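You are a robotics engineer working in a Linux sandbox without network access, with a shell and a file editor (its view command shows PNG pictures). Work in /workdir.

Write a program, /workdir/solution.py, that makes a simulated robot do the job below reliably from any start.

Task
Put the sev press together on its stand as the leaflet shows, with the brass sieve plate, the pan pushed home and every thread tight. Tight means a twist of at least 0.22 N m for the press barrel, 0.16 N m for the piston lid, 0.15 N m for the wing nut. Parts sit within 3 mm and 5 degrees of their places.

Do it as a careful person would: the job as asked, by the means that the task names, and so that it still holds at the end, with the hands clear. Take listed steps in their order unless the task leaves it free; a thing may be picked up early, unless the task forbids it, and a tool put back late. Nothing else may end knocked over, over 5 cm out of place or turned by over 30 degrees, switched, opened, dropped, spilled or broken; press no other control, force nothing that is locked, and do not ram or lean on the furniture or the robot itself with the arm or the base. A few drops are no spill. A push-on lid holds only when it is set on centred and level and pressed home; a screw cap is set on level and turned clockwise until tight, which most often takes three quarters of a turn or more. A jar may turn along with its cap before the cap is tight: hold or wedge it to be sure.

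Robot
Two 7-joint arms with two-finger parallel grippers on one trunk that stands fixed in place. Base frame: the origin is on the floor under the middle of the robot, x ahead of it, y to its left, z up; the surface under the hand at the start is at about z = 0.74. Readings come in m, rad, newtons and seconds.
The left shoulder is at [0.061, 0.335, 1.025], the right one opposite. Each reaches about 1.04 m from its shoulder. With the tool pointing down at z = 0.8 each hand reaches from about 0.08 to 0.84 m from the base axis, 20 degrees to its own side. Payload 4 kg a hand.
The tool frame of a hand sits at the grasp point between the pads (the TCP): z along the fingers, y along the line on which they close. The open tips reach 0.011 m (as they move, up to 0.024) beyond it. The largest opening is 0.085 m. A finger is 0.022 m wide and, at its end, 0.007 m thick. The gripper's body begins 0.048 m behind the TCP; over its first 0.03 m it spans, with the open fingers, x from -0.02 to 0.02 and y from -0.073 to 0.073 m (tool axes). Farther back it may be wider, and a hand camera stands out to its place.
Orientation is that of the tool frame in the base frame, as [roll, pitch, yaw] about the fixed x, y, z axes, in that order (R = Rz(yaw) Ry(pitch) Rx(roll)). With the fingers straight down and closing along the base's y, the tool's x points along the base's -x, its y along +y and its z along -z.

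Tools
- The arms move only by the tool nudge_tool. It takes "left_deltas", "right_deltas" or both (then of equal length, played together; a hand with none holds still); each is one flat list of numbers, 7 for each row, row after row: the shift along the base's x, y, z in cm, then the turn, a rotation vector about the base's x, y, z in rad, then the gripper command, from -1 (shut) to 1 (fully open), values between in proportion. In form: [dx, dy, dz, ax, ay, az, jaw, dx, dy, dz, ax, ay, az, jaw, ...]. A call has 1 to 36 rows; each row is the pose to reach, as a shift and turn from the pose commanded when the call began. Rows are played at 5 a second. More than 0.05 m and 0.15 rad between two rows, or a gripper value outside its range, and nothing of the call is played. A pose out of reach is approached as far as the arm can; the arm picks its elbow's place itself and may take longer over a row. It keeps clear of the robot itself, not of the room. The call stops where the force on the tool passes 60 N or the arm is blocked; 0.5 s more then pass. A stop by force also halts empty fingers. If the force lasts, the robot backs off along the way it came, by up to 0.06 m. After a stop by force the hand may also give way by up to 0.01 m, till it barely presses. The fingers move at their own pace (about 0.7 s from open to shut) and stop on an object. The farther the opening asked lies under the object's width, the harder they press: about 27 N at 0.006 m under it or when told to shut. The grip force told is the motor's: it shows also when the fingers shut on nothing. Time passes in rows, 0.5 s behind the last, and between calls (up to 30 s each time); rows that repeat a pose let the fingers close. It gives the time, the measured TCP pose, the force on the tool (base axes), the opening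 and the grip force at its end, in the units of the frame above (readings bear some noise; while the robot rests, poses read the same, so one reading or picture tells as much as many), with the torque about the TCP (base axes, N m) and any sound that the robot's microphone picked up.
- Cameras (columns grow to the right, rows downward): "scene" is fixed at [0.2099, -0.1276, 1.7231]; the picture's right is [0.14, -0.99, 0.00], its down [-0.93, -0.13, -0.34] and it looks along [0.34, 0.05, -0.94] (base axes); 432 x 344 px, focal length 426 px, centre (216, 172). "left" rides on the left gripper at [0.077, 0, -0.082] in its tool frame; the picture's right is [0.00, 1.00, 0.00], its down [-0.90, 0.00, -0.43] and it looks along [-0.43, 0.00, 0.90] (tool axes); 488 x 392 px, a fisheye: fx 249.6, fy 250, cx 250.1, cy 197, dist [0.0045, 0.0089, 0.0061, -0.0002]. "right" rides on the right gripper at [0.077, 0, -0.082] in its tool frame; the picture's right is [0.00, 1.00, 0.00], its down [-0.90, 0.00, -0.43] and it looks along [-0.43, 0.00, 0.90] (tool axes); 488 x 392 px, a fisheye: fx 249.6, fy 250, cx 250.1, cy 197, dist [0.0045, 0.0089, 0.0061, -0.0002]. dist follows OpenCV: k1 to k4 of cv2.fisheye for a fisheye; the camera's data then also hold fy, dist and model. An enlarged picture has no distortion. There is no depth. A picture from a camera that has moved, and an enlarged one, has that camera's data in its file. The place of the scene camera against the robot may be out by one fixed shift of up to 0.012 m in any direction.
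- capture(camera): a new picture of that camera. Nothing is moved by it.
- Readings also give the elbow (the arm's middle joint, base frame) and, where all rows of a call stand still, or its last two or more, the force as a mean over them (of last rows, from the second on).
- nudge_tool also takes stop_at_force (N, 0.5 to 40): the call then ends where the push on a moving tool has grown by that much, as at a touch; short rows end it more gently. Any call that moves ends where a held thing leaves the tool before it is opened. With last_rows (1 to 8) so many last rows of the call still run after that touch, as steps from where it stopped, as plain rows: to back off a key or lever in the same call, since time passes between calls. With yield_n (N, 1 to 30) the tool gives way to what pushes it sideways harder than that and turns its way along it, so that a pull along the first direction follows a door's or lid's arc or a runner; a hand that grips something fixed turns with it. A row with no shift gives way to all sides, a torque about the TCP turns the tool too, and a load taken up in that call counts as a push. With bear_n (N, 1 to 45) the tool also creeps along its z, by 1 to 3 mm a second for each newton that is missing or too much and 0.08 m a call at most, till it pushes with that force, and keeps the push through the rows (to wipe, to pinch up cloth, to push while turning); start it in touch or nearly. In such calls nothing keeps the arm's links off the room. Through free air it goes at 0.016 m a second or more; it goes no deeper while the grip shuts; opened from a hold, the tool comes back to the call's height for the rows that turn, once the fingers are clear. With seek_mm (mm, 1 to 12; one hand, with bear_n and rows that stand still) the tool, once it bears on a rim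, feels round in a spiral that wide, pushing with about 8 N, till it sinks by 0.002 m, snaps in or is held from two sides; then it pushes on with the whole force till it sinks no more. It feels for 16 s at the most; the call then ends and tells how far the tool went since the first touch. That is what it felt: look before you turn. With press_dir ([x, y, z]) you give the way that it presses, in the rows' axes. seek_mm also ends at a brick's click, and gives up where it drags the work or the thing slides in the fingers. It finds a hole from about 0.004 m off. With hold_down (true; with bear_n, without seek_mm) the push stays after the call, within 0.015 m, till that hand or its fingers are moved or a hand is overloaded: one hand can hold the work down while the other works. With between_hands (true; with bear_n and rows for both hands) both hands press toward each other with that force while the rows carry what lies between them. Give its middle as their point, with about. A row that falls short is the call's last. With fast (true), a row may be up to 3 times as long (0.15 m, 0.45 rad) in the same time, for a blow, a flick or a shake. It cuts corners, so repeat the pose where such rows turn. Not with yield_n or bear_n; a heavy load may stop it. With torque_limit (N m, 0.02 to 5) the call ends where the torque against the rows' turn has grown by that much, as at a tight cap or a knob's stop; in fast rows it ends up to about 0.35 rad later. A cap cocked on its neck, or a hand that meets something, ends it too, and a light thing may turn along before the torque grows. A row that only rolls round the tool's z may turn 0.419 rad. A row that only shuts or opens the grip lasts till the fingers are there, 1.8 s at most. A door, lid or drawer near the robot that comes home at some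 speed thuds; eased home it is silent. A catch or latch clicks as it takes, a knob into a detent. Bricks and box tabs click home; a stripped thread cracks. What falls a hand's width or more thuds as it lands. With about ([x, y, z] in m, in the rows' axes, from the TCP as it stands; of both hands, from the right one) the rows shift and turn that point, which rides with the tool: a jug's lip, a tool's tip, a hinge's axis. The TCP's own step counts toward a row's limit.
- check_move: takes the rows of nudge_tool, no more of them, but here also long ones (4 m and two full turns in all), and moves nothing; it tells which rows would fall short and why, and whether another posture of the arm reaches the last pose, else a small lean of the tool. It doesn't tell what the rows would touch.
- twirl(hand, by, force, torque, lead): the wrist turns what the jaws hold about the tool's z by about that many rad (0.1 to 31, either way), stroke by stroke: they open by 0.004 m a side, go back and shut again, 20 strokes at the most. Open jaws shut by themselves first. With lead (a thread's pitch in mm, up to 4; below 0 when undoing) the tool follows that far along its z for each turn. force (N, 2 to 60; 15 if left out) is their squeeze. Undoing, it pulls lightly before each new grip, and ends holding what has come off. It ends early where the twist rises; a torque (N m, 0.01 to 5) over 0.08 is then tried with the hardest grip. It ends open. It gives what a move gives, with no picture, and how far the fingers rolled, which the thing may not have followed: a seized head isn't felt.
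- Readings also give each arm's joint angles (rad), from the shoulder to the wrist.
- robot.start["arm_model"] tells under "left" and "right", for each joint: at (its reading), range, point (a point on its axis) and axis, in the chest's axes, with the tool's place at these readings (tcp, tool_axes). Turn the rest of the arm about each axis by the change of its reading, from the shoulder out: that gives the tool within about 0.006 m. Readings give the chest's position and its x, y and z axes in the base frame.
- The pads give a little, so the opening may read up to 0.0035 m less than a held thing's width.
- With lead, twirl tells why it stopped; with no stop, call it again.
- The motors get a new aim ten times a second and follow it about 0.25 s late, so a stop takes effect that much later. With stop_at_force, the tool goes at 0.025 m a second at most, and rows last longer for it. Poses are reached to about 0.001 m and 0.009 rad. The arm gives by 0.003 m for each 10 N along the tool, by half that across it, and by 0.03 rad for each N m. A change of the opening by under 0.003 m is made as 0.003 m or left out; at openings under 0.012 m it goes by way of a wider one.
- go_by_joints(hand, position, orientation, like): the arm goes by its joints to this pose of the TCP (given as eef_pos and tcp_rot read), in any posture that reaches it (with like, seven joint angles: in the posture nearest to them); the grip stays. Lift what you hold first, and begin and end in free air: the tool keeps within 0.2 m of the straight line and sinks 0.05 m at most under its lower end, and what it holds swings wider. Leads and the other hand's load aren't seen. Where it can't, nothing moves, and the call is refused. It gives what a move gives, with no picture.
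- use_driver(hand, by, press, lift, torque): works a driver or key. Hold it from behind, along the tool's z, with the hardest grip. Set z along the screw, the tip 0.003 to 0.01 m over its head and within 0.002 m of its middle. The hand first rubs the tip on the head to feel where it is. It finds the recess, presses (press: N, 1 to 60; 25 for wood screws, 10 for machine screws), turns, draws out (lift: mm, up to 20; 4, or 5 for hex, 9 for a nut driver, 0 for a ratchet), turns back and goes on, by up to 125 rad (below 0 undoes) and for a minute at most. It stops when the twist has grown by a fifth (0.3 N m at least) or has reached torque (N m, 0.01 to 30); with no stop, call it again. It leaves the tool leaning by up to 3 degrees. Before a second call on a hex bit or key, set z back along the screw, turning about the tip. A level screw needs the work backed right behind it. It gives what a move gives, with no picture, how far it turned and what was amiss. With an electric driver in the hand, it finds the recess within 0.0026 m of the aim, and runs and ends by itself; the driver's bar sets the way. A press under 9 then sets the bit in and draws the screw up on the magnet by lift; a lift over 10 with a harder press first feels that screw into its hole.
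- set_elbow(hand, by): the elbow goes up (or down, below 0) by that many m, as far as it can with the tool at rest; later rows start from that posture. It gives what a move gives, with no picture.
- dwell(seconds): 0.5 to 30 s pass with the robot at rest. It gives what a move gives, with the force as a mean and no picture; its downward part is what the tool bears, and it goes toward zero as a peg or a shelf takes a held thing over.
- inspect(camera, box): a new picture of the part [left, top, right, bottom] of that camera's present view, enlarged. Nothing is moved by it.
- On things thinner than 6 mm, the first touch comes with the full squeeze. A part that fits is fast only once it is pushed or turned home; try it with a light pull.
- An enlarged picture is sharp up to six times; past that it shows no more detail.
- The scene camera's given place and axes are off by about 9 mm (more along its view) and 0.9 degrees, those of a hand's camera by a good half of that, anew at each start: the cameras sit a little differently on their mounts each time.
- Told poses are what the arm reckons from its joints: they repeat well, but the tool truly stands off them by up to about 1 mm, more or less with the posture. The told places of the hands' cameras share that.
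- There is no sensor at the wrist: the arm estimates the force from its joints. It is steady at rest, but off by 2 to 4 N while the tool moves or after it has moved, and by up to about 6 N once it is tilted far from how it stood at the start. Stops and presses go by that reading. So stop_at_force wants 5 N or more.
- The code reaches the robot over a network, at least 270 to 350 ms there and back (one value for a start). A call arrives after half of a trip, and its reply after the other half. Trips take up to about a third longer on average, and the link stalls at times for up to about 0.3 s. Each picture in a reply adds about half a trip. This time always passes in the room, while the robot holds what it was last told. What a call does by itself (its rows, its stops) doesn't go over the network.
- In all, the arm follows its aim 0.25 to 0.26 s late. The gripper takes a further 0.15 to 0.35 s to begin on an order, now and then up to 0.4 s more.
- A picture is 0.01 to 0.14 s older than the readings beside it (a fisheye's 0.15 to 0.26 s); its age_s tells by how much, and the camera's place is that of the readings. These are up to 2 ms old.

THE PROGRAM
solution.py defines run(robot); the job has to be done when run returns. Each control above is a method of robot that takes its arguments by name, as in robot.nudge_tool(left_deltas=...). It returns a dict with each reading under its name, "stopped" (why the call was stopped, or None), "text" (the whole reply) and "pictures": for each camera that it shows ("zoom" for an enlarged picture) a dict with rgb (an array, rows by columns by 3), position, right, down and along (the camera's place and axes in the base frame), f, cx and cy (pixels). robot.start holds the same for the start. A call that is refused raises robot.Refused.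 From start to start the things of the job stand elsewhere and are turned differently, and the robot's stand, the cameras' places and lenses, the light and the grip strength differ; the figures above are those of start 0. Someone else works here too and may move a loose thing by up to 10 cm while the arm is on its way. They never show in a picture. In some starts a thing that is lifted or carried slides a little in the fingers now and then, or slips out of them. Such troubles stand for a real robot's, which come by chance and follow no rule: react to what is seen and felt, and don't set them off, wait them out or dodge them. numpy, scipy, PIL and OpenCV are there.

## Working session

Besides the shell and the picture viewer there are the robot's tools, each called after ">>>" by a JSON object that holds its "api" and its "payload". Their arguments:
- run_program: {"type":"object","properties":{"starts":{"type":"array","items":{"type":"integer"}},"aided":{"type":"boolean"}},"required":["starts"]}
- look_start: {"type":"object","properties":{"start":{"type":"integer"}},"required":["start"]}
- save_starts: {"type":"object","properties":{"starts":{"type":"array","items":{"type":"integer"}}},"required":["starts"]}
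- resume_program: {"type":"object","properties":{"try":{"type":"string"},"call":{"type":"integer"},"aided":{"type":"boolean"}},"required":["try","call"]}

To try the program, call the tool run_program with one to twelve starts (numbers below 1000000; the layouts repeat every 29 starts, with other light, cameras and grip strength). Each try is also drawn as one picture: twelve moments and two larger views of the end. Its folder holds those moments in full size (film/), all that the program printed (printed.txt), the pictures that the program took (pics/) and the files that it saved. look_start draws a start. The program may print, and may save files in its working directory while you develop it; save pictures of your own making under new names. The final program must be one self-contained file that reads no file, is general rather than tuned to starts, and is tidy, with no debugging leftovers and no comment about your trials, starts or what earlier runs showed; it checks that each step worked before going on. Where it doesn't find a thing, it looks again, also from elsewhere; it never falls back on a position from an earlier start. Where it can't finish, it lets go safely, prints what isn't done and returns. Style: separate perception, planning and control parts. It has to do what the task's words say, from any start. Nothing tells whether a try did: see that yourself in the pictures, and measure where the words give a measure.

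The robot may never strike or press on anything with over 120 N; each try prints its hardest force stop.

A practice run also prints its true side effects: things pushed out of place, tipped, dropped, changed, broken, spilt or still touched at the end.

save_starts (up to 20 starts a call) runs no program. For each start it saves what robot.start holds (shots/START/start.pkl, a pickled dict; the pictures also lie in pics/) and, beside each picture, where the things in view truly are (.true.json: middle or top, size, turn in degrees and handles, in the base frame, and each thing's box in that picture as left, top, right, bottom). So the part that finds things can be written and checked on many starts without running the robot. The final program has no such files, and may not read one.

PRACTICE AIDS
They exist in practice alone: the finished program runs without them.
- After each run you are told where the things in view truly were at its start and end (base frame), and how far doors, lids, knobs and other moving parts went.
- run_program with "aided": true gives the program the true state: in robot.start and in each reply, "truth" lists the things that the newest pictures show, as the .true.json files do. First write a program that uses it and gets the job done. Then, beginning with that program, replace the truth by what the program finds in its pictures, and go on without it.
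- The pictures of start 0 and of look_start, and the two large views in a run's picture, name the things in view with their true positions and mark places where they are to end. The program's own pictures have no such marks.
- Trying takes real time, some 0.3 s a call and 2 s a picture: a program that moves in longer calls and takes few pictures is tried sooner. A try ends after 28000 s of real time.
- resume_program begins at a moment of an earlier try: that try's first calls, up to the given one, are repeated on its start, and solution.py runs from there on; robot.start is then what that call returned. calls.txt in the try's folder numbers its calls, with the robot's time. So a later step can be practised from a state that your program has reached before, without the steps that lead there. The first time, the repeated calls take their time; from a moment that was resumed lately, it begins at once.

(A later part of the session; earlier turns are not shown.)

```bash
cd /workdir && cat src/b_view.py
```

```text
# ======================================================================================
# Perception
# ======================================================================================

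LOOSE = (0.01, 0.01, 0.01, 0.3, 0.3, 0.3)
FLAT = (0.01, 0.01, 0.01, 0.003, 0.003, 0.2)
RESTING = (0.01, 0.01, 0.001, 0.01, 0.01, 0.2)
STILL = (0.001, 0.001, 0.0003, 0.003, 0.003, 0.01)


class Camera:
    """What has been learnt about one camera: its offset on its mount, how its told place differs
    from what the tool's readings give, and its colour cast."""

    def __init__(self):
        self.offset = np.eye(4)
        self.drift = np.zeros(3)
        self.count = 0
        self.gains = np.ones(3, np.float32)

    def compare(self, picture, tool):
        self.count += 1
        self.drift += (apply(tool, MOUNT[:3, 3]) - picture["position"] - self.drift) / self.count

    def balance(self, rgb):
        """Takes the pale table top, which fills most of the picture, as grey."""
        pixels = cv2.blur(rgb, (5, 5))[::3, ::3].reshape(-1, 3).astype(np.float32) + 1
        pixels = pixels[pixels.min(axis=1) > np.percentile(pixels.min(axis=1), 60)]
        tint = np.median(pixels / pixels.mean(axis=1, keepdims=True), axis=0)
        self.gains = (1 / tint).astype(np.float32)


def ramp(values, low, high):
    return np.clip((values - low) / (high - low), 0, 1)


class View:
    """One picture with its camera's pose, its material maps and the fingers that block it."""

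    def __init__(self, picture, camera, opening=None):
        axes = np.column_stack([picture[name] for name in ("right", "down", "along")])
        self.told = pose_of(Rotation.from_matrix(axes).as_matrix(), picture["position"])
        self.camera = camera
        self.blockers = [] if opening is None else [(finger_shape(opening), self.tool)]
        self.focal = np.array([picture["f"], picture.get("fy", picture["f"])])
        self.middle = np.array([picture["cx"], picture["cy"]]) - 0.5
        self.lens = picture["dist"] if picture.get("model") == "fisheye" else None
        self.raw = picture["rgb"]
        self.size = np.array(self.raw.shape[1::-1])

    @property
    def rgb(self):
        return self.raw.astype(np.float32) / 255 * self.camera.gains

    @property
    def pose(self):
        return shift(*self.camera.drift) @ self.told @ self.camera.offset

    @property
    def tool(self):
        """The tool's pose when the picture was taken; it is steadier than the readings."""
        return shift(*self.camera.drift) @ self.told @ inverse(MOUNT)

    @property
    def eye(self):
        return self.pose[:3, 3]

    def project(self, points):
        local = apply(inverse(self.pose), points)
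        if self.lens is None:
            return local[..., :2] / np.maximum(local[..., 2:], 1e-3) * self.focal + self.middle
        spread = np.linalg.norm(local[..., :2], axis=-1, keepdims=True)
        angle = np.arctan2(spread, local[..., 2:])
        bent = angle * (1 + sum(k * angle ** (2 * n + 2) for n, k in enumerate(self.lens)))
        return unit(local[..., :2]) * bent * self.focal + self.middle

    def inside(self, pixels, margin=3):
        within = np.all((pixels >= margin) & (pixels <= self.size - 1 - margin), axis=-1)
        if self.lens is not None:
            within &= np.linalg.norm(pixels - self.size / 2, axis=-1) < 0.54 * self.size[0]
        return within

    def sees(self, points, others=()):
        """Which points lie in the picture and are not hidden by the hand or by other bodies."""
        visible = self.inside(self.project(points))
        for shape, pose in self.blockers + list(others):
            back = inverse(pose)
            eye = apply(back, self.eye)
            rays = apply(back, points[visible]) - eye
            depth = np.linalg.norm(rays, axis=1)
            visible[visible] = shape.entry(eye, rays / depth[:, None]) > depth - 1.5 * MM
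        return visible

    def pixels_per_metre(self, point):
        return self.focal[0] / np.linalg.norm(point - self.eye)

    def share(self, material):
        """How much each pixel's colour looks like the material, from 0 to 1."""
        red, green, blue = cv2.split(cv2.GaussianBlur(self.rgb, (0, 0), 0.8) + 0.02)
        yellow = (green - blue) / (green + blue)
        warm = (red - green) / (red + green)
        if material == BRASS:
            matt = ramp(yellow, 0.26, 0.38) * ramp(warm, 0.42, 0.34)
            shine = ramp(yellow, 0.05, 0.10) * ramp(warm, 0.055, 0.03) * ramp(green, 0.7, 0.85)
            return np.maximum(matt, shine) * ramp(warm, -0.08, -0.04)
        if material == GREEN:
            return ramp(-warm, 0.06, 0.13) * ramp(yellow, -0.03, 0.02)
        if material == RED:
            return ramp(warm - yellow, 0.06, 0.13) * ramp(warm, 0.1, 0.16)
        if material == WOOD:
            return ramp(yellow, 0.05, 0.10) * ramp(yellow, 0.38, 0.26) * ramp(warm, 0.03, 0.08)
        if material == BLACK:
            return ramp(red + green + blue, 0.9, 0.6) * ramp(np.hypot(yellow, warm), 0.25, 0.15)
        return ramp(np.hypot(yellow, warm), 0.12, 0.07)

    @functools.lru_cache(maxsize=10)
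    def slopes(self, blur):
        """Brightness and colour gradients at a blur, relative to the local brightness."""
        mix = np.array([[0.3, 0.55, 0.15], [1.2, -1.2, 0], [0.5, 0.7, -1.2]], np.float32)
        image = cv2.GaussianBlur(self.rgb @ mix.T, (0, 0), blur)
        light = cv2.GaussianBlur(image[..., 0], (0, 0), 2 * blur)[..., None] + 0.1
        gain = 2.5 * math.hypot(blur, 1.0) / 8 / light
        return [cv2.Sobel(image, -1, *order) * gain for order in ((1, 0), (0, 1))]

    @functools.lru_cache(maxsize=8)
    def ridges(self, blur):
        """Edge strength from 0 to 1 for each of six directions across the edge."""
        gx, gy = self.slopes(blur)
        response = np.array([edge_response(gx, gy, *level(angle)[:2].astype(np.float32))
                             for angle in np.arange(6) * np.pi / 6])
        return response / (response + 0.15)


def blur_step(blur):
    """The nearest of a few blurs, so that the gradients can be used again."""
    return float(2 ** (np.round(2 * np.log2(max(blur, 1.0))) / 2))


def edge_response(gx, gy, nx, ny):
    """How much stronger the gradient is along the direction n than across it."""
    return np.sqrt(np.maximum(((gx * nx + gy * ny) ** 2 - (gy * nx - gx * ny) ** 2).sum(axis=-1), 0))


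def sample(image, pixels):
    pixels = pixels.astype(np.float32)
    return cv2.remap(image, pixels[..., 0], pixels[..., 1], cv2.INTER_LINEAR,
                     borderMode=cv2.BORDER_REPLICATE)


@dataclass
class Matches:
    """Picture edges found beside a shape's edges: how far across each lies and how well it suits."""
    view: View
    edges: Edges
    local: np.ndarray
    across: np.ndarray
    offsets: np.ndarray
    strength: np.ndarray

    def residuals(self, pose, width):
        """Per sample: the remaining gap to the picture's edge, and the weight of that gap."""
        moved = apply(inverse(self.view.pose) @ pose, self.edges.points) - self.local
        gaps = self.offsets - np.sum(moved * self.across, axis=1, keepdims=True)
        likely = self.strength * np.exp(-0.5 * (gaps / width) ** 2)
        total = likely.sum(axis=1)
        weight = total / (total + 0.15) * np.where(self.edges.contour, 1.0, 0.35)
        return (likely * gaps).sum(axis=1) / np.maximum(total, 1e-9), weight

    def jacobian(self, pose, pivot):
        """How the gaps close as the shape shifts and turns about a pivot (base axes)."""
        across = self.across @ self.view.pose[:3, :3].T
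        return np.hstack([across, np.cross(apply(pose, self.edges.points) - pivot, across)])


def colour_step(material, inner, outer):
    """How well the colours on both sides of an outline suit a thing of this material."""
    if material in (STEEL, PAPER):
        return 0.15 + inner * (0.85 - 0.3 * outer)
    return 0.2 + 0.8 * np.maximum(inner - outer, 0)


def match_edges(view, shape, pose, reach, others=(), every=1):
    """Searches the picture across each visible edge of the shape, up to reach on either side."""
    edges = shape.seen_from(apply(inverse(pose), view.eye), every)
    edges = edges.take(view.sees(apply(pose, edges.points), others))
    if len(edges.points) < 4:
        return None
    points, across = apply(pose, edges.points), edges.across @ pose[:3, :3].T
    scale = view.pixels_per_metre(points.mean(axis=0))
    blur = max(1.0, reach * scale / 9)
    count = max(4, int(reach * scale / (0.7 * blur)))
    steps = np.linspace(-1, 1, 2 * count + 1) * max(reach, 3 / scale)
    pixels = view.project(points[:, None] + steps[:, None] * across[:, None])
    along = view.project(points + MM * unit(np.cross(across, points - view.eye))) - pixels[:, count]
    tx, ty = unit(along).T[:, :, None, None]
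    gx, gy = (sample(slope, pixels) for slope in view.slopes(blur_step(blur)))
    response = edge_response(gx, gy, -ty, tx)
    strength = response / (response + 0.15) * (response > 0.04) * view.inside(pixels)
    for material in np.unique(edges.material):
        rows = edges.material == material
        share = np.pad(sample(view.share(material), pixels[rows]), ((0, 0), (3, 3)), mode="edge")
        inner, outer = share[:, :-6], share[:, 6:]
        strength[rows] *= np.where(edges.outline[rows, None], colour_step(material, inner, outer), 0.5)
    left, middle, right = response[:, :-2], response[:, 1:-1], response[:, 2:]
    peaks = strength[:, 1:-1] * ((middle > left) & (middle >= right))
    between = 0.5 * (left - right) / np.minimum(left - 2 * middle + right, -1e-6)
    offsets = steps[1:-1] + np.clip(between, -0.5, 0.5) * (steps[1] - steps[0])
    best = np.argsort(-peaks, axis=1)[:, :4]
    back = inverse(view.pose)
    return Matches(view, edges, apply(back, points), across @ back[:3, :3].T,
                   np.take_along_axis(offsets, best, 1), np.take_along_axis(peaks, best, 1))


def stepped(pose, step, pivot):
    return shift(*step[:3]) @ turn(step[3:], pivot) @ pose


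def refine(shape, pose, views, reaches, others=(), spread=LOOSE, axes=np.eye(3), cameras=(), anchors=()):
    """Fits a pose to the edges in the views, searching up to each reach (mm) in turn.

    spread tells how far the pose may be off along and about the axes. The given cameras' offsets
    are fitted too; anchors are (view, shape, pose) of bodies whose places are known.
    """
    size = 6 + 6 * len(cameras)
    frame = np.kron(np.eye(2), axes)
    prior = np.diag(np.tile([0.01] * 3 + [0.015] * 3, size // 6) ** -2.0)
    prior[:6, :6] = frame @ np.diag(np.asarray(spread, float) ** -2) @ frame.T
    moved = np.zeros(size)
    for reach in np.array(reaches) * MM:
        every = 1 + int(reach / shape.step / 2)
        found = [(match_edges(view, shape, pose, reach, others, every), None) for view in views]
        found += [(match_edges(view, body, place, reach), place) for view, body, place in anchors]
        for width in (reach / 2, reach / 3, reach / 4):
            pivot = apply(pose, shape.centre)
            normal, pull = prior.copy(), -prior @ moved
            for matches, place in found:
                if matches is None:
                    continue
                gaps, weights = matches.residuals(pose if place is None else place, width)
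                weights *= 60 / max(len(gaps), 60) / (width ** 2 + (0.3 * MM) ** 2)
                rows = np.zeros((len(gaps), size))
                if place is None:
                    rows[:, :6] = matches.jacobian(pose, pivot)
                if matches.view.camera in cameras:
                    first = 6 + 6 * cameras.index(matches.view.camera)
                    rows[:, first:first + 6] = -np.hstack([matches.across, np.cross(matches.local, matches.across)])
                normal += rows.T @ (rows * weights[:, None])
                pull += rows.T @ (gaps * weights)
            step = np.linalg.solve(normal, pull)
            moved += step
            pose = stepped(pose, step[:6], pivot)
            for camera, part in zip(cameras, step[6:].reshape(-1, 6)):
                camera.offset = camera.offset @ stepped(np.eye(4), part, np.zeros(3))
    return pose


def agreement(shape, pose, views, others=(), width=0.7 * MM):
    """How much of the shape's visible outline the views bear out, from 0 to 1."""
    scores = []
    for view in views:
        matches = match_edges(view, shape, pose, 2 * width, others)
        if matches is not None and matches.edges.outline.sum() >= 6:
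            best = (matches.strength * np.exp(-0.5 * (matches.offsets / width) ** 2)).max(axis=1)
            weights = np.where(matches.edges.outline, 1.0, 0.15)
            scores.append(np.average(best, weights=weights))
    return float(np.prod(scores) ** (1 / len(scores))) if scores else 0.0


@functools.lru_cache(maxsize=None)
def outline_from(shape, direction):
    edges = shape.seen_from(shape.centre + max(0.27, 2 * shape.radius) * unit(direction))
    chosen = np.flatnonzero(edges.outline)
    return edges.take(chosen[np.linspace(0, len(chosen) - 1, 64).astype(int)])


def scan(view, shape, poses, offsets, cell):
    """Scores the outline at each pose, shifted by each offset; also gives the share in sight."""
    eyes = [apply(inverse(pose), view.eye) - shape.centre for pose in poses]
    outlines = [outline_from(shape, tuple(np.round(6 * unit(eye)))) for eye in eyes]
    points = np.vstack([apply(pose, edges.points) for pose, edges in zip(poses, outlines)])
    across = np.vstack([edges.across @ pose[:3, :3].T for pose, edges in zip(poses, outlines)])
    materials = np.concatenate([edges.material for edges in outlines])
    visible = view.sees(points)
    blur = blur_step(0.6 * cell * view.pixels_per_metre(apply(poses[0], shape.centre)))
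    scores = np.zeros((len(points), len(offsets)), np.float32)
    for material in np.unique(materials[visible]):
        rows = visible & (materials == material)
        pixels = view.project(points[rows])
        rates = np.stack([view.project(points[rows] + MM * axis) - pixels for axis in (X, Y, Z)], axis=1) / MM
        outward = (view.project(points[rows] + cell * across[rows]) - pixels).astype(np.float32)
        places = (pixels[:, None] + offsets @ rates).astype(np.float32)
        ridges = view.ridges(blur)
        sector = np.round(np.arctan2(outward[:, 1], outward[:, 0]) * 6 / np.pi).astype(int) % 6
        column, row = np.moveaxis(np.clip(np.round(places), 0, view.size - 1).astype(int), -1, 0)
        inner, outer = (sample(view.share(material), places + side * outward[:, None]) for side in (-1, 1))
        scores[rows] = ridges[sector[:, None], row, column] * colour_step(material, inner, outer)
    return scores.reshape(len(poses), -1, len(offsets)).mean(axis=1), visible.reshape(len(poses), -1).mean(axis=1)


def best_places(shape, poses, views, offsets, cell):
    """Each pose at its best offset, as (score, pose), best first."""
    places, batch = [], 1 + 6000 // len(offsets)
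    for first in range(0, len(poses), batch):
        some = poses[first:first + batch]
        scans = [scan(view, shape, some, offsets, cell) for view in views]
        totals = sum(scores for scores, _ in scans) / (sum(seen for _, seen in scans)[:, None] + 0.15)
        places += [(float(total.max()), shift(*offsets[total.argmax()]) @ pose) for total, pose in zip(totals, some)]
    return sorted(places, key=lambda place: -place[0])


def grid(radius, cell, heights=None):
    line = np.arange(-int(radius / cell), int(radius / cell) + 1) * cell
    return np.array(list(itertools.product(line, line, line if heights is None else heights)))


def search(thing, views, middle, radius, cell, heights, count):
    """The best few distinct resting poses of a thing round a point, as (score, pose)."""
    poses = []
    for rest, turns in thing.rests:
        steps = max(1, int(turns * thing.shape.radius * 2 * np.pi / (3 * cell))) if turns else 1
        poses += [shift(*middle[:2], TABLE) @ turn(Z * 2 * np.pi * turns * k / steps) @ rest for k in range(steps)]
    found = []
    for score, pose in best_places(thing.shape, poses, views, grid(radius, cell, heights), cell):
        if len(found) < count and all(thing.turn_between(pose, other) > 0.45 for _, other in found):
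            found.append((score, pose))
    return found


def tipped(thing, views, pose, cell):
    """The best pose among those tipped a little from the given one."""
    centre = apply(pose, thing.shape.centre)
    poses = [turn(rotvec, centre) @ pose for rotvec in grid(0.35, 0.17, (-0.12, 0, 0.12))]
    return best_places(thing.shape, poses, views, grid(3.5 * cell, cell), cell)[0][1]


def sightings(thing, views, area, others=(), faint=False):
    """Likely poses of a thing in overview pictures of an area (two corners), best first. Each
    square of the area with traces of the thing's colour is searched in the two views that show it
    best, past the other bodies."""
    least = 0.12 if faint else 0.25
    cell = float(np.clip(thing.shape.radius / 15, 0.002, 0.005))
    line = np.arange(-1, 1, 0.004 / (0.03 + thing.shape.radius)) * (0.03 + thing.shape.radius)
    patch = np.array(list(itertools.product(line, line, [0])))
    found = []
    for x, y in itertools.product(*(np.arange(low + 0.03, high + 0.03, 0.06) for low, high in zip(*area))):
        middle = np.array([x, y, TABLE + 0.015])
        ring = middle + 0.05 * np.array([level(angle) for angle in range(6)])
        ranked = sorted(views, key=lambda view: -view.sees(ring).sum() ** 2 * view.pixels_per_metre(middle))
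        for view in ranked[:2 if thing.lift else 1]:
            pixels = view.project(middle + patch)[None]
            traces = sample(view.share(thing.colour), pixels) * sample(view.ridges(1.0).max(axis=0), pixels)
            if view.sees(ring).sum() >= 3 and view.sees(middle + patch[traces[0] > least], others).sum() >= 3:
                fits = search(thing, [view], middle, 0.032, cell, [thing.lift / 2], 1)
                found += [fit for fit in fits if share_in_sight((thing.shape, fit[1]), view, others) > 0.5]
    kept = []
    for _, pose in sorted(found, key=lambda entry: -entry[0]):
        centre = apply(pose, thing.shape.centre)
        if all(np.linalg.norm(centre - apply(other, thing.shape.centre)) > 0.03 for other in kept):
            kept.append(pose)
    return kept


def laid_flat(thing, pose):
    """The pose turned about the thing's middle into the nearest way in which it rests flat."""
    if thing.folds:
        ups = [twin[2, :3] for rest, _ in thing.rests for twin in thing.twins(rest)]
    else:
        ups = [turn(Z * (heading(pose[2]) - heading(rest[2])))[:3, :3] @ rest[2, :3] for rest, _ in thing.rests]
    tilt = min((swing(pose[:3, :3] @ up, Z) for up in ups), key=np.linalg.norm)
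    return turn(tilt, apply(pose, thing.shape.centre)) @ pose


def polish(thing, views, pose, others=(), reaches=(2.5, 1.5, 1.2)):
    """Refines a pose, taking it as flat unless a tilt fits clearly better; gives (agreement, pose)."""
    width = 0.7 * MM + thing.shape.radius / 150
    free = refine(thing.shape, pose, views, reaches, others, LOOSE if thing.lift else RESTING)
    fits = [(agreement(thing.shape, free, views, others, width), free)]
    for start in (pose, free) if thing.lift else ():
        flat = laid_flat(thing, start)
        if np.linalg.norm(rotvec_between(start, flat)) < 0.12:
            flat = refine(thing.shape, flat, views, reaches, others, FLAT)
            fits.append((agreement(thing.shape, flat, views, others, width) + 0.03, flat))
    return max(fits, key=lambda fit: fit[0])


def recognise(thing, views, middle, others=(), radius=0.016):
    """The pose near a point that fits close views best, as (agreement, pose)."""
    cell = float(np.clip(thing.shape.radius / 20, 0.0015, 0.005))
    heights = np.linspace(0, thing.lift, 1 + round(thing.lift / 0.005))
    reaches = (3 * cell / MM, 2 * cell / MM, 2.5, 1.5, 1.2)
    poses = [pose for _, pose in search(thing, views, middle, radius, cell, heights, 6 if thing.lift else 2)]
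    if thing.lift:
        poses += [tipped(thing, views, pose, cell) for pose in poses]
    best = best_fit(thing, views, poses, others, reaches)
    if thing.lift and len(views) > 1 and best[0] < 1.1 * thing.match:
        centre = apply(best[1], thing.shape.centre)
        poses = [turn(0.17 * level(k * np.pi / 3), centre) @ best[1] for k in range(6)]
        best = max(best, best_fit(thing, views, poses, others, (4, 2.5, 1.5, 1.2)), key=lambda fit: fit[0])
    return best


def best_fit(thing, views, poses, others, reaches):
    fits = [polish(thing, views, pose, others, reaches) for pose in poses]
    return max(((score * (1 - 2 * buried((thing.shape, pose), others)), pose) for score, pose in fits),
               key=lambda fit: fit[0])


def buried(body, others):
    """The share of a body that would lie well inside the table or the others, hollows included."""
    points = apply(body[1], body[0].probes)
    depths = [shape.distance(apply(inverse(pose), points), filled=True) for shape, pose in others]
    return float(np.mean(np.min([points[:, 2] - TABLE + 0.002, *depths], axis=0) < -0.002))


def knurl_balance(pose, views):
    """How much more ribbed the barrel's upper half is than its lower half, as a logarithm."""
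    ribbing = np.full(2, 1e-4)
    for view in views:
        angles = heading(apply(inverse(pose), view.eye)) + np.linspace(-1, 1, 100)
        ring = 25 * np.array([level(angle) for angle in angles])
        for k, low in enumerate((23, 42)):
            points = apply(pose, (ring + np.linspace(low, low + 10, 12)[:, None, None] * Z) * MM)
            line = np.log(sample(view.rgb[..., 1], view.project(points)).mean(axis=0) + 0.05)
            ribs = line - np.convolve(np.pad(line, 4, mode="edge"), np.ones(9) / 9, "valid")
            ribbing[k] += np.median(np.abs(ribs))
    return float(np.log(ribbing[1] / ribbing[0]))


def find_leaflet(shape, views):
    """The pose of the leaflet, which stands at the back of the table and faces the robot."""
    poses = [shift(x, y, TABLE) @ turn(Z * yaw) for x in np.arange(0.7, 1.0, 0.06)
             for y in np.arange(-0.18, 0.2, 0.06) for yaw in np.linspace(-0.2, 0.2, 9)]
    best = best_places(shape, poses, views, grid(0.031, 0.006, [0]), 0.006)[:4]
    fits = [refine(shape, pose, views, (15, 10, 6, 4), spread=RESTING) for _, pose in best]
    return max(((agreement(shape, pose, views, width=0.003), pose) for pose in fits), key=lambda fit: fit[0])


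def front_edge(views):
    """Where the table ends toward the robot: at the farthest line that runs right across the overviews."""
    places, found = np.arange(0.15, 0.47, 0.003), []
    for view in views:
        pixels = view.project(np.array([[(x, view.eye[1] + y, TABLE) for x in places]
                                        for y in np.linspace(-0.12, 0.12, 25)]))
        lines = np.median(sample(view.ridges(1.0).max(axis=0), pixels) * view.inside(pixels), axis=0)
        found.append(places[lines > 0.3].max(initial=places[0]))
    return float(np.median(found))


def fit_camera(stand, views, middle, camera, pads):
    """Fits a camera's offset and the stand's pose to views of the stand; gives (agreement, pose)."""
    camera.offset = np.eye(4)
    pose = search(stand, views, middle, 0.025, 0.007, [0], 1)[0][1]
    for reaches, tilt in (((16, 12, 9, 6, 4, 3), 0.01), ((2, 1.5, 1, 1), 0.005)):
        pose = refine(stand.shape, pose, views, reaches, spread=(0.01, 0.01, 0.001, tilt, tilt, 0.2),
                      cameras=[camera], anchors=pads)
    return agreement(stand.shape, pose, views), pose


def settled(shape, pose, supports):
    """The pose moved up or down onto the table or a support (prisms and their pose), if it is
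    within 3 mm of resting."""
    points = apply(pose, shape.probes)
    ground = np.full(len(points), TABLE)
    for prisms, place in supports:
        local = apply(inverse(place), points)
        for prism in prisms:
            over = prism.distance(local * [1, 1, 0] + (prism.z[1] - 2 * MM) * Z) < -1.5 * MM
            ground[over] = np.maximum(ground[over], place[2, 3] + prism.z[1])
    gap = (points[:, 2] - ground).min()
    return shift(z=-gap) @ pose if abs(gap) < 0.003 else pose


def overlaps(body, others):
    """Whether a body takes up much the same place as one of the others."""
    points = apply(body[1], body[0].probes)
    return any(np.mean(shape.distance(apply(inverse(pose), points), filled=True) < 0.005) > 0.5
               for shape, pose in others)


def share_in_sight(body, view, others):
    shape, pose = body
    edges = shape.seen_from(apply(inverse(pose), view.eye), 3)
    return view.sees(apply(pose, edges.points), others).mean()


def held_pose(shape, expected, view, others):
    """The pose of a thing between the fingers; unless the view shows clearly otherwise, it is
    taken to lie near the expected one."""
    axes = view.tool[:3, :3]
    near = refine(shape, expected, [view], (3, 2, 1.5, 1, 1), others, (0.001, 0.0005, 0.001, 0.01, 0.03, 0.02), axes)
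    far = refine(shape, expected, [view], (8, 5, 3, 2, 1.5, 1), others, (0.005, 0.001, 0.005, 0.02, 0.2, 0.05), axes)
    return far if agreement(shape, far, [view], others) > 1.2 * agreement(shape, near, [view], others) else near


def square_turn(lid, views):
    """The turn about the lid's axis that brings its model's square onto the real one: that in
    which brightness changes most evenly across the square's upper and lower edges."""
    along, across = np.meshgrid(np.linspace(-3.2, 3.2, 17), np.linspace(2.7, 4.9, 12))
    angles = np.radians(np.arange(360))
    scores = np.zeros(len(angles))
    for view, height in itertools.product(views, (58, 67.4)):
        light = np.log(cv2.GaussianBlur(view.rgb[..., 1], (0, 0), 1.0) + 0.2)
        strip = np.stack([across, along, np.full_like(along, height)], axis=-1) * MM
        for k, angle in enumerate(angles):
            steps = np.diff(sample(light, view.project(apply(lid @ turn(Z * angle), strip))), axis=0)
            scores[k] += np.sum(np.mean(np.sign(steps) * np.sqrt(np.abs(steps)), axis=1) ** 2)
    return angles[np.argmax(scores.reshape(4, -1).sum(axis=0))]


def press_lean(stand, parts, views):
    """The turn about the cup's lugs by which the bodies that stand on the cup lean; the parts are
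    given upright."""
    def fit(lean):
        bodies = [(shape, lean @ pose) for shape, pose in parts]
        return sum(agreement(*body, views, bodies[:k] + bodies[k + 1:], 1.2 * MM) for k, body in enumerate(bodies))

    angles = np.radians(np.arange(-14, 14.1, 0.5))
    return max((turn(stand[:3, 1] * angle, apply(stand, 0.066 * Z)) for angle in angles), key=fit)


def hidden_share(eye, point, radius, bodies):
    """How much of a level disc round a point the bodies hide from an eye."""
    targets = point + radius * np.array([level(angle) for angle in range(6)])
    hidden = np.zeros(len(targets), bool)
    for shape, pose in bodies:
        start, ends = apply(inverse(pose), eye), apply(inverse(pose), targets)
        hidden |= shape.entry(start, unit(ends - start)) < np.linalg.norm(ends - start, axis=1) - 0.01
    return hidden.mean()
```

```bash
cd /workdir && cat src/c_tasks.py && cat pc.py t30.py x/r8.py
```

```text
SLANTS = (35, 45, 55, 65, 90, 115, 125, 135, 145, 180)
APPROACH = 0.045
ASIDE = -1
LAYOVERS = {"cup": (180,), "barrel": (90,), "lid": (90,), "crank": (90,), "wing nut": (90, 145)}


@dataclass
class Pinch:
    """A family of pinches (mm, degrees): the heading of the closing line, the width along it and a
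    point on it; the tool's leans about it; how far the tips may reach past the point; the greatest
    lean with which the part can be fitted; how far the tips are pressed onto the floor, if they
    have to touch it. A gentle pinch is for an edge so thin that a full squeeze would ride over it."""
    bearing: float
    width: float
    point: tuple
    leans: tuple
    depths: tuple
    fit_lean: float = -1
    cost: float = 0.0
    press: float = 0.0
    gentle: bool = False


PINCHES = {
    "pan": [Pinch(0, 3.4, (51.7, 0, 32), (0, 15, 30), (12, 8, 4), 30)],
    "cup": [Pinch(90, 58.1, (0, 0, 19), (0, 15, 30), (6, 4, 2), 30),
            Pinch(65, 58.1, (0, 0, 19), (0, 15), (6, 4), 15, 0.3),
            Pinch(115, 58.1, (0, 0, 19), (0, 15), (6, 4), 15, 0.3),
            Pinch(90, 58.1, (0, 0, 14), (35, 45), (8, 4), cost=0.3),
            Pinch(90, 58.1, (0, 0, 9), (135, 180), (6, 4), cost=0.3)],
    "sieve plate": [Pinch(0, 49.4, (0, 0, 1.35), (0, 12, 24), (3.5, 2.6), 24),
                    Pinch(0, 49.4, (0, 0, 1.35), (0,), (0.7,), 0, 1.0, press=1.0, gentle=True)],
    "barrel": [Pinch(0, 50.0, (0, 0, 55), (0,), (16, 8), 0),
               Pinch(0, 50.0, (0, 0, 40), SLANTS, (12, 6)),
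               Pinch(0, 50.0, (0, 0, 58), SLANTS[:5], (10,), cost=0.4),
               Pinch(0, 50.0, (0, 0, 20), SLANTS[2:], (10,), cost=0.4)],
    "lid": [Pinch(0, 59.4, (0, 0, 17), (0,), (3,), 0),
            Pinch(0, 59.4, (0, 0, 13.6), SLANTS, (10, 7, 4))],
    "crank": [Pinch(90, 19.6, (0, 0, 5.5), (0, 15, 30), (3.5, 1.5, -0.5), 30),
              Pinch(0, 17.4, (62, 0, 23), (0, *SLANTS), (7, 4), cost=0.3),
              Pinch(90, 17.4, (62, 0, 23), (0, 20), (10,), cost=0.5)],
    "wing nut": [Pinch(0, 35.6, (0, 0, 13), (0, 15), (9, 5), 15),
                 Pinch(0, 35.6, (0, 0, 14), (45, 135, 150, 180), (5,), cost=0.5),
                 Pinch(0, 35.4, (0, 0, 15), (120,), (3.5,), press=0.6),
                 *[Pinch(roll, 35.4, (0, 0, 15), (80, 90), (6,), press=0.6) for roll in (0, 9, -9, 17, -17)]],
}


@dataclass(eq=False)
class Grasp:
    """A pinch: the tool's pose in the thing's frame and the width between the pads. A rough one
    serves only to put the thing aside, as the thing may turn in the fingers."""
    tool: np.ndarray
    width: float
    cost: float
    fits: bool = False
    press: float = 0.0
    gentle: bool = False
    rough: bool = False

    def at(self, poses):
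        """The tool's poses on the thing; a little high where the floor is to be found by touch."""
        return shift(z=0.8 * MM * (self.press > 0)) @ poses @ self.tool


def contact_length(shape, tool, width):
    """The length over which the shorter of the two pads touches the shape, were it a little off."""
    x, y, z = apply(inverse(tool), shape.points).T
    under = (np.abs(x) < 0.010) & (np.abs(tip_reach(width) - 0.0195 - z) < 0.018)
    touches = [under & (side * y > width / 2 - 0.8 * MM) for side in (1, -1)]
    return min(np.hypot(np.ptp(x[touch]), np.ptp(z[touch])) if touch.any() else 0.0 for touch in touches)


def fingers_clear(shape, tool, width):
    return gap_between((finger_shape(width + 0.004), tool), (shape, np.eye(4)), MM) > 0.6 * MM


@functools.lru_cache(maxsize=None)
def grasps_of(thing):
    grasps = []
    for pinch in PINCHES[thing.name]:
        bearing, width = np.radians(pinch.bearing), pinch.width * MM
        for lean, depth in itertools.product({side * lean for lean in pinch.leans for side in (1, -1)}, pinch.depths):
            tool = (shift(*np.array(pinch.point) * MM) @ turn(level(bearing) * np.radians(lean))
                    @ turn(Z * (bearing + np.pi / 2)) @ DOWN @ shift(z=depth * MM - tip_reach(width)))
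            length = 5 * MM if pinch.press else contact_length(thing.shape, tool, width)
            if length > 1.2 * MM and fingers_clear(thing.shape, tool, width):
                fits = abs(lean) <= pinch.fit_lean
                cost = pinch.cost + 2 * MM / length + 0.025 * (max(pinch.depths) - depth) + 0.01 * abs(lean) * fits
                for side in (tool, tool @ turn(Z * np.pi)):
                    blocks_view = fits and apply(inverse(side), thing.shape.centre)[0] > 0.015 and thing.name == "crank"
                    grasps.append(Grasp(side, width, cost + 0.6 * blocks_view, fits, pinch.press * MM, pinch.gentle))
    return grasps


def rough_grasps(thing):
    """Pinches from above for a thing as it lies, the better the more squarely the pads meet it."""
    points = apply(thing.pose, thing.shape.points) - thing.centre
    grasps = []
    for bearing, lean in itertools.product(np.arange(18) * np.pi / 18, (0, 0.3, -0.3)):
        axes = turn(Z * bearing) @ DOWN @ turn(Y * lean)
        x, y, z = (points @ axes[:3, :3]).T
        found = []
        for offset, tip in itertools.product(np.arange(x.min(), x.max(), 0.003),
                                             np.arange(z.max() - MM, z.min() + 0.004, -0.002)):
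            firm = (np.abs(x - offset) < 0.0095) & (z < tip - 0.002) & (z > tip - 0.035)
            near = (np.abs(x - offset) < 0.0125) & (z < tip + MM)
            if firm.sum() < 8 or np.ptp(y[near]) > WIDEST - 0.012:
                continue
            pads = [np.column_stack([x, z])[firm & (side * y > (side * y[firm]).max() - 0.7 * MM)] for side in (1, -1)]
            skew = np.linalg.norm(pads[0][:, None] - pads[1], axis=-1).min() / max(np.ptp(y[firm]), MM)
            margin = tip - max(pad[:, 1].min() for pad in pads)
            slope = np.ptp(y[near]) - np.ptp(y[firm])
            cost = 3 * skew + 150 * slope + 25 * abs(offset) + 0.003 / min(margin, 0.01)
            if cost < 3:
                found.append((cost, offset, tip, (y[near].max() + y[near].min()) / 2, np.ptp(y[near])))
        for cost, offset, tip, middle, width in sorted(found)[:6]:
            tool = inverse(thing.pose) @ shift(*thing.centre) @ axes @ shift(offset, middle, tip - tip_reach(width))
            if fingers_clear(thing.shape, tool, width):
                grasps += [Grasp(tool @ turn(Z * flip), width, 0.5 + cost, rough=True) for flip in (0, np.pi)]
    return grasps


@dataclass
class Move:
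    """Which arm takes a thing, how, and the poses along which the thing is then set down."""
    arm: object
    grasp: Grasp
    source: np.ndarray
    opening: float
    way: np.ndarray
    cost: float


def lowest_point(tools, opening):
    return (tools[..., 2, :3] @ hand_shape(opening).corners.T).min(axis=-1) + tools[..., 2, 3]


def posture_cost(kinematics, tools, width, back=APPROACH, least_slack=0.002):
    """What it costs to have the tool at each pose and to back off from it: infinite out of reach
    or in the table."""
    slack = np.minimum(kinematics.slack(tools), kinematics.slack(tools @ shift(z=-back)) + 0.003)
    cost = (12 * np.maximum(0.03 - slack, 0) + 0.04 * np.abs(kinematics.roll(tools))
            + 0.6 * (1 + tools[..., 2, 2]) ** 2 + 0.5 * np.abs(tools[..., 2, 1]))
    return np.where((slack > least_slack) & (lowest_point(tools, width) > TABLE + 0.4 * MM), cost, np.inf)


def stroke_cost(kinematics, strokes, width, least_slack=0.002):
    """The same for rows of poses, which count as infinite where the wrist would have to unwind."""
    smooth = np.abs(np.diff(kinematics.roll(strokes), axis=1)).max(axis=1) < 2
    return np.where(smooth, posture_cost(kinematics, strokes, width, 0.0, least_slack).max(axis=1), np.inf)


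@dataclass
class Surroundings:
    """What a hand has to mind: floors, which the fingers may come very near, other obstacles, the
    table's front edge, and the tool poses at which a pinch has missed."""
    arms: list
    floors: list
    obstacles: list
    edge: float
    misses: list

    @property
    def best_spot(self):
        return np.array([max(self.edge + 0.18, 0.4), 0.0])

    def mistrust(self, tools):
        """What it costs that pinches like these have missed before: infinite after two misses."""
        offsets = (inverse(miss) @ tools for miss in self.misses)
        count = sum((np.linalg.norm(offset[:, :3, 3], axis=1) < 0.006) & (np.abs(offset[:, 1, 1]) > 0.85)
                    & (offset[:, 2, 2] > 0.99) for offset in offsets)
        return np.where(count > 1, np.inf, 2.0 * count)

    def crowding(self, arm, tools, opening):
        """What it costs to have the hand at these poses: infinite where it is too near to things."""
        hands = [(hand_shape(opening), tool) for tool in tools]
        forearms = [arm.kinematics.forearm(tools[k]) for k in {0, len(tools) - 1}]
        parked = [(hand_shape(WIDEST), other.rest) for other in self.arms if other is not arm]
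        gap = 3 * clearance(hands, self.floors, 0.003)
        gap = clearance(hands, self.obstacles + parked, gap, floor=0)
        gap = clearance(forearms, self.floors + self.obstacles + parked, gap + 0.006) - 0.006
        return 1.5 * (1 - gap / 0.009) ** 2 if gap > 1.2 * MM else np.inf

    def best_stroke(self, strokes, opening, prices=0.0):
        """The arm and the row of tool poses that suit best, or None."""
        strokes = np.array(strokes)
        options = [(cost, arm, stroke) for arm in self.arms
                   for cost, stroke in zip(stroke_cost(arm.kinematics, strokes, opening, -0.003) + prices, strokes)]
        least, best = np.inf, None
        for cost, arm, stroke in sorted(options, key=lambda option: option[0]):
            if cost < least:
                cost += self.crowding(arm, stroke, opening)
                if cost < least:
                    least, best = cost, (arm, stroke)
        return best

    def free_spots(self, radius, headroom):
        """Spots with so much room round them, and higher up with so much for a hand."""
        disc = Shape([tube(radius / MM, (1, 90), PAPER), tube(max(radius, headroom) / MM, (90, 260), PAPER)], 8.0)
        spots = [shift(*(self.best_spot + (x, 0.08 * k)), TABLE) for x in (-0.05, 0, 0.05) for k in range(-5, 6)]
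        return [spot for spot in spots if clearance([(disc, spot)], self.floors + self.obstacles, floor=0) > 0]


def rested(thing, pose):
    """The pose into which a thing rocks when it is let go on the table."""
    if angle_between(pose[:3, 2], Z) < thing.rock + 0.1:
        pose = turn(swing(pose[:3, 2], Z), apply(pose, thing.shape.centre)) @ pose
    pose = laid_flat(thing, pose)
    return shift(z=TABLE - thing.shape.lowest(pose)) @ pose


class Planner:
    """Finds how to bring one thing to its seat, setting it down on the way where it must.

    Each of the ways is a row of poses that ends at the seat. stops counts the set-downs of a plan;
    with ASIDE the thing is merely put on a free spot as it lies.
    """

    def __init__(self, thing, room, ways=()):
        self.thing, self.room, self.ways = thing, room, np.array(ways)
        self.known = {}

    def next_move(self):
        """The first move of the shortest plan, and how often that plan sets the thing down."""
        for stops in range(4 if self.seat_in_reach() else 0):
            move = self.move(self.thing.pose, stops)
            if move:
                return move, stops
        return None, None

    def seat_in_reach(self):
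        return len(self.ways) and any(self.recall(self.delivery, arm, grasp, 0)[1] is not None
                                      for arm in self.room.arms for grasp in grasps_of(self.thing) if grasp.fits)

    def recall(self, method, *arguments):
        key = (method.__name__, *(a.tobytes() if isinstance(a, np.ndarray) else a for a in arguments))
            self.known[key] = method(*arguments)

    def stagings(self, stops, bearing):
        """Ways down onto free spots of the table: upright at the last stop, also lying before. A thing
        that rights itself may be let go tipped about the pinch, which runs along the bearing. A thing
        that is put aside stays as it lies, unless a small turn rights it."""
        thing = self.thing
        tilts = {0.0, thing.rock, *np.radians(LAYOVERS.get(thing.name, ()) * (stops > 1))}
        rests = [turn(X * tilt) @ turn(-Z * bearing) for tilt in sorted(tilts | {-tilt for tilt in tilts}, key=abs)]
        if stops == ASIDE:
            righting = swing(thing.pose[:3, 2], Z)
            excess = np.linalg.norm(righting) - thing.rock
            rests = [turn(unit(righting) * excess * (0 < excess < 0.6)) @ pose_of(thing.pose[:3, :3])]
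        rests = [rest @ shift(*-thing.shape.centre) for rest in rests]
        spots = self.room.free_spots(thing.shape.radius + 0.03, 0.095 * (stops == ASIDE))
        poses = [spot @ turn(Z * k * np.pi / 6) @ shift(z=-thing.shape.lowest(rest)) @ rest
                 for rest in rests for spot in spots for k in range(12)]
        return np.array([[shift(z=0.025) @ pose, pose] for pose in poses]).reshape(-1, 2, 4, 4)

    def access(self, arm, grasp, pose, outward=(0.0, 0.015, 0.03, APPROACH)):
        """The cost and the opening with which the hand can come at, or leave, the thing."""
        tool = grasp.at(pose)
        best, closed = (np.inf, None), self.room.crowding(arm, [tool], grasp.width)
        for extra, penalty in ((0.022, 0.0), (0.013, 0.15), (0.008, 0.5)):
            if closed + penalty < best[0]:
                opening = min(grasp.width + extra, WIDEST)
                cost = self.room.crowding(arm, [tool @ shift(z=-back) for back in outward], opening)
                best = min(best, (max(cost, closed) + penalty, opening), key=lambda entry: entry[0])
        return best

    def way_costs(self, arm, grasp, stops):
        """The ways for this grasp and what each costs. Where the hand would meet the table first, a
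        thing that rocks is let go a little higher."""
        bearing = round(wrap(heading(grasp.tool[:, 1]), np.pi), 2) if self.thing.rock and stops > 0 else 0
        ways = self.recall(self.stagings, stops, bearing).copy() if stops else self.ways
        prices = 0.0
        if stops:
            ends = ways[:, -1]
            most = 0.005 * (stops > 1 and self.thing.rock > 0)
            drops = np.clip(TABLE + MM - lowest_point(ends @ grasp.tool, grasp.width), 0, most)
            ends[:, 2, 3] += drops
            remote = np.linalg.norm(ends[:, :2, 3] - self.room.best_spot, axis=1)
            prices = 0.5 * (remote + np.abs(ends[:, 2, 1] * ends[:, 2, 2])) + 50 * drops
        tools = ways @ grasp.tool
        tools = np.concatenate([tools, tools[:, -1:] @ shift(z=-min(APPROACH, self.thing.shape.radius))], axis=1)
        return ways, stroke_cost(arm.kinematics, tools, grasp.width) + prices

    def delivery(self, arm, grasp, stops):
        """The cost and the way of setting the thing down from this grasp so that the plan can go on."""
        ways, costs = self.recall(self.way_costs, arm, grasp, stops)
        best = (np.inf, None)
        for k in np.argsort(costs)[:40]:
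            if costs[k] >= best[0] - 0.25:
                break
            cost = costs[k] + max(self.room.crowding(arm, ways[k] @ grasp.tool, grasp.width),
                                  self.access(arm, grasp, ways[k][-1], (0.0, APPROACH))[0])
            if cost < best[0] and stops > 0:
                onward = self.recall(self.move, rested(self.thing, ways[k][-1]), stops - 1)
                cost = cost + 0.1 * onward.cost if onward else np.inf
            best = min(best, (cost, ways[k]), key=lambda entry: entry[0])
        return best

    def move(self, pose, stops):
        """The cheapest move from this pose in a plan with so many stops, or None."""
        sources = pose[None] if stops == ASIDE else self.thing.twins(pose)
        grasps = rough_grasps(self.thing) if stops == ASIDE else grasps_of(self.thing)
        options = []
        for arm, grasp in itertools.product(self.room.arms, grasps):
            if stops or grasp.fits:
                tools = grasp.at(sources)
                costs = posture_cost(arm.kinematics, tools, grasp.width) + grasp.cost + self.room.mistrust(tools)
                if grasp.press:
                    costs[(np.abs(tools[:, 2, 1]) > 0.08) | (tools[:, 2, 2] > -0.95)] = np.inf
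                if np.isfinite(costs).any():
                    onward = self.recall(self.way_costs, arm, grasp, stops)[1].min(initial=np.inf)
                    options += [(cost + onward, cost, arm, grasp, source) for cost, source in zip(costs, sources)]
        best = None
        for bound, cost, arm, grasp, source in sorted(options, key=lambda option: option[0]):
            limit = best.cost - 0.15 if best else np.inf
            if bound >= limit:
                break
            access, opening = self.recall(self.access, arm, grasp, source)
            if bound + access < limit:
                onward, way = self.recall(self.delivery, arm, grasp, stops)
                if cost + access + onward < limit:
                    best = Move(arm, grasp, source, opening, way, cost + access + onward)
        return best


@dataclass
class Seat:
    """Where a part goes, in mm over its base's origin: at the end, when it is merely set on, and
    when it is lined up above; with the turns (degrees) in which it may go on."""
    base: str
    final: float
    stop: float
    hover: float
    turns: tuple = tuple(range(0, 360, 15))


SEATS = {"cup": Seat("stand", 56.3, 56.3, 86, (90, 270)),
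         "sieve plate": Seat("cup", 8, 31, 40),
         "barrel": Seat("cup", 10.5, 17, 36),
         "lid": Seat("barrel", 57.3, 63.3, 87.5),
         "crank": Seat("lid", 58, 58, 93, (0, 90, 180, 270)),
         "wing nut": Seat("lid", 69, 75, 87)}
PAN_HOME = shift(0.008, 0, 0.0075)
HIGHEST_WORK = 0.245
DRAG_LEANS = (0, 0.3, -0.3, 0.55, -0.55)


def ways_down(seat, base):
    return [[base @ shift(z=height * MM) @ turn(Z * np.radians(angle)) for height in (seat.hover, seat.stop)]
            for angle in seat.turns]


def along_lugs(ways, stand):
    """Of the crank's ways, those that leave it near the line of the cup's lugs, where its weight
    does least to tip the press."""
    return [way for way in ways if abs(way[-1][:3, 0] @ stand[:3, 1]) > 0.68]


def pan_ways(pan, stand, others):
    """Clear ways in under the ring, from level to nose first, that end a little short of home."""
    ways = []
    for pitch in np.radians((0, 18, 35)):
        outside = 50 + 18 * np.sin(pitch)
        noses = ((outside, 82, 1), (outside, 13, 1), (25, 12.5, 0.9), (0, 10.5, 0.62), (-25, 9.5, 0.28), (-32, 9, 0))
        way = [stand @ shift(x * MM, 0, z * MM) @ turn(-Y * pitch * share) @ shift(0.05) for x, z, share in noses]
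        if clearance([(pan, pose) for pose in way], others) > 0.002:
            ways.append(way)
    return ways


def pushes(home):
    """Strokes in which the side of the shut fingers pushes the pan home by its tab."""
    strokes = []
    for lean, tilt, flip in itertools.product((0, 0.17, 0.35), (0, 0.3, -0.3), (0, np.pi)):
        below = 0.016 if lean or tilt else 0.032
        tool = (shift(0.0534, 0, 0.042) @ turn(-Y * lean) @ turn(X * tilt, (0, 0, -0.008))
                @ shift(0.011, 0, tip_reach(0) - below) @ turn(Z * flip) @ DOWN)
        strokes.append([home @ shift(x, 0, z) @ tool for x, z in ((0.02, 0.04), (0.02, 0), (0, 0))])
    return strokes


def plunges(place, height, opening, back, leans=(0,)):
    """Strokes that bring the fingertips down the axis of a place to a height, in any turn."""
    tools = [place @ shift(z=height) @ turn(Z * angle) @ DOWN @ turn(Y * lean) @ shift(z=-tip_reach(opening))
             for angle in np.arange(12) * np.pi / 6 for lean in leans]
    return [[tool @ shift(z=-back), tool] for tool in tools]


def stand_shift(stand, arms, others, enough):
    """A short clear slide of the stand that brings its top well into reach; zero if there is
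    enough slack already."""
    def slack(step):
        tool = shift(*(stand.pose[:3, 3] + step + HIGHEST_WORK * Z)) @ DOWN
        return min(0.012, max(arm.kinematics.slack(tool, any_roll=True) for arm in arms))

    stay = np.zeros(3)
    steps = [length * level(np.pi + angle) for length in (0.02, 0.03, 0.04, 0.049)
             for angle in (0, 0.15, -0.15, 0.3, -0.3, 0.45, -0.45, 0.7, -0.7, 1.0, -1.0)]
    room = min(0.005, clearance([stand.body], others, floor=0) - MM)
    steps = [step for step in steps if slack(stay) < min(enough, slack(step))
             and clearance([(stand.shape, shift(*step) @ stand.pose)], others, floor=0) > room]
    return max(steps, key=slack, default=stay)


def drags(stand, step):
    """Strokes that take the stand by its ring and slide it, and prices for leaning and for how they
    would twist it."""
    strokes, prices = [], []
    for angle, lean, flip in itertools.product(np.radians((0, 25, -25, 180, 155, -155)), DRAG_LEANS, (1, -1)):
        hold = stand @ shift(*((0.0362 - 0.002 * abs(lean)) * level(angle) + 0.061 * Z)) @ turn(Z * angle)
        tool = hold @ turn(X * lean) @ turn(Z * flip * np.pi / 2) @ DOWN @ shift(z=-0.015 - 0.005 * abs(lean))
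        strokes.append([tool @ shift(z=-0.04), tool, shift(*step) @ tool])
        prices.append(20 * abs(np.cross(hold[:3, 3] - apply(stand, 0.02 * X), unit(step))[2]) + 3 * abs(lean))
    return strokes, np.array(prices)


import sys,glob,subprocess
d='/workdir/runs/'+sys.argv[1]
calls=[int(l.split()[0]) for l in open(d+'/calls.txt') if l.split()[-1] in('inspect','capture')]
pics=sorted((f for f in glob.glob(d+'/pics/*.png') if '/000_' not in f),key=lambda f:int(f.split('/')[-1].split('_')[0]))
assert len(calls)==len(pics),(len(calls),len(pics))
subprocess.run(['python','mm.py',sys.argv[2],sys.argv[3]]+[pics[calls.index(int(n))] for n in sys.argv[4:]])
from off import *
d='/workdir/runs/071_start119'
calls=[int(l.split()[0]) for l in open(d+'/calls.txt') if l.split()[-1] in('inspect','capture')]
pics=sorted((f for f in glob.glob(d+'/pics/*.json') if '/000_' not in f),key=lambda f:int(f.split('/')[-1].split('_')[0]))
cams={}
def view(n):
    f=pics[calls.index(n)]; p=json.load(open(f)); p['rgb']=cv2.imread(f[:-4]+'png')[...,::-1].copy(); side='left' if 'left' in f else 'right'
    if side not in cams: cams[side]=Camera(); cams[side].balance(p['rgb'])
    return View(p,cams[side],.06 if side=='right' else .025)
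T={t.name:t for t in press_things()}; nut=T['wing nut']
for ns in((585,587,591,593),(595,597,600,602),(619,621,624,626),(628,630,633,635)):
    V=[view(n) for n in ns]
    print(ns,[apply(g,nut.shape.centre)[:2].round(3) for g in sightings(nut,V,((.3,-.3),(.5,.1)))])
v=view(640); print(v.eye+v.pose[:3,2]*(v.eye[2]-.75)/-v.pose[2,2])
c=v.eye+v.pose[:3,2]*(v.eye[2]-.75)/-v.pose[2,2]
for n in (585,587,591,593,633,635):
    v=view(n); u=v.project(c); x,y=u.astype(int); print(n,v.sees(c[None]),round(v.pixels_per_metre(c)),u.round())
    if v.sees(c[None])[0]:
        t=(v.share(BRASS)*v.ridges(1.).max(axis=0))[y-12:y+12,x-12:x+12]; print('  ',(t>.25).sum(),(t>.15).sum(),(v.share(BRASS)[y-12:y+12,x-12:x+12]>.5).sum(),t.max())
def run(robot):
    first=pickle.load(open('/workdir/shots/121/start.pkl','rb'))
    spy=Spy(robot); spy.start=spy.first=first; spy.n=0; job=spy.job=Job(spy)
    r=spy.dwell(seconds=.5)
    for a in job.arms: a.reply=r; a.jaw=a.opening
    a=job.arms[0]
    if a.reading('grasp_force')>10: a.jaw=.0529
    try: job.go(a,shift(.05,-.2)@a.rest)
    finally: builtins.print(open('log.txt').read(), a.reading('joint angles'),a.pose[:3,3], a.opening)
```

```bash
cd /workdir && ls runs | tail -12; ls runs/084_start129 | head -30; cat runs/084_start129/printed.txt | uniq -c | head -80; sed -n 598,660p runs/084_start129/calls.txt | cut -c1-200
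```

```text
080_start121
081_start121
082_start121
083_start121
084_start124
084_start125
084_start126
084_start127
084_start128
084_start129
084_start130
084_start131
calls.txt
film
film.png
pics
printed.txt
solution.py
      1 Putting the wing nut aside.
      1 Trouble: the wing nut does not sit on its seat.
      1 Looking for the wing nut.
      1 Trouble: the wing nut was not found.
      1 Trouble: the pan cannot be taken to its place.
     11 Trouble: no hand can get there.
      3 Setting the press upright.
      1 Trouble: the press leans.
      3 Setting the press upright.
      1 Trouble: the press leans.
      1 Trouble: the pan cannot be taken to its place.
      1 Setting the press upright.
      1 Trouble: no hand can get there.
      1 Setting the press upright.
      1 Trouble: no hand can get there.
      1 Trouble: there is no place to look from.
      1 Looking for the stand.
      1 Trouble: there is no place to look from.
      1 Looking for the stand.
      7 Trouble: there is no place to look from.
      1 Not done: pan.
598 1820.8 s nudge_tool
599 1821.2 s inspect
600 1824.3 s nudge_tool
601 1824.7 s inspect
602 1829.2 s nudge_tool
603 1830.8 s set_elbow
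604 1831.1 s inspect
605 1836.0 s nudge_tool
606 1836.3 s inspect
607 1839.7 s nudge_tool
608 1840.0 s inspect
609 1844.4 s nudge_tool
610 1847.2 s nudge_tool
611 1847.5 s inspect
612 1851.0 s nudge_tool
613 1852.4 s set_elbow
614 1852.7 s inspect
615 1857.5 s nudge_tool
616 1857.8 s inspect
617 1864.9 s nudge_tool
618 1865.2 s inspect
619 1869.9 s nudge_tool
620 1870.3 s inspect
621 1877.3 s nudge_tool
622 1877.6 s inspect
623 1882.2 s nudge_tool
624 1882.6 s inspect
625 1888.2 s nudge_tool
626 1888.6 s inspect
627 1893.1 s nudge_tool
628 1895.3 s nudge_tool
629 1895.7 s inspect
630 1897.2 s nudge_tool
631 1897.5 s inspect
632 1901.0 s nudge_tool
633 1901.3 s inspect
634 1906.8 s nudge_tool
635 1908.7 s nudge_tool
636 1910.2 s set_elbow
637 1910.5 s inspect
638 1915.5 s nudge_tool
639 1915.8 s inspect
640 1919.1 s nudge_tool
641 1919.4 s inspect
642 1923.8 s nudge_tool
643 1926.7 s nudge_tool
644 1927.0 s inspect
645 1930.3 s nudge_tool
646 1931.8 s set_elbow
647 1932.1 s inspect
648 1936.9 s nudge_tool
649 1937.2 s inspect
650 1942.5 s nudge_tool
651 1946.2 s nudge_tool
652 1946.5 s inspect
653 1951.8 s nudge_tool
654 1955.1 s nudge_tool
655 1955.4 s inspect
656 1957.6 s nudge_tool
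657 1957.9 s inspect
658 1962.3 s nudge_tool
659 1965.1 s nudge_tool
660 1965.5 s inspect
```

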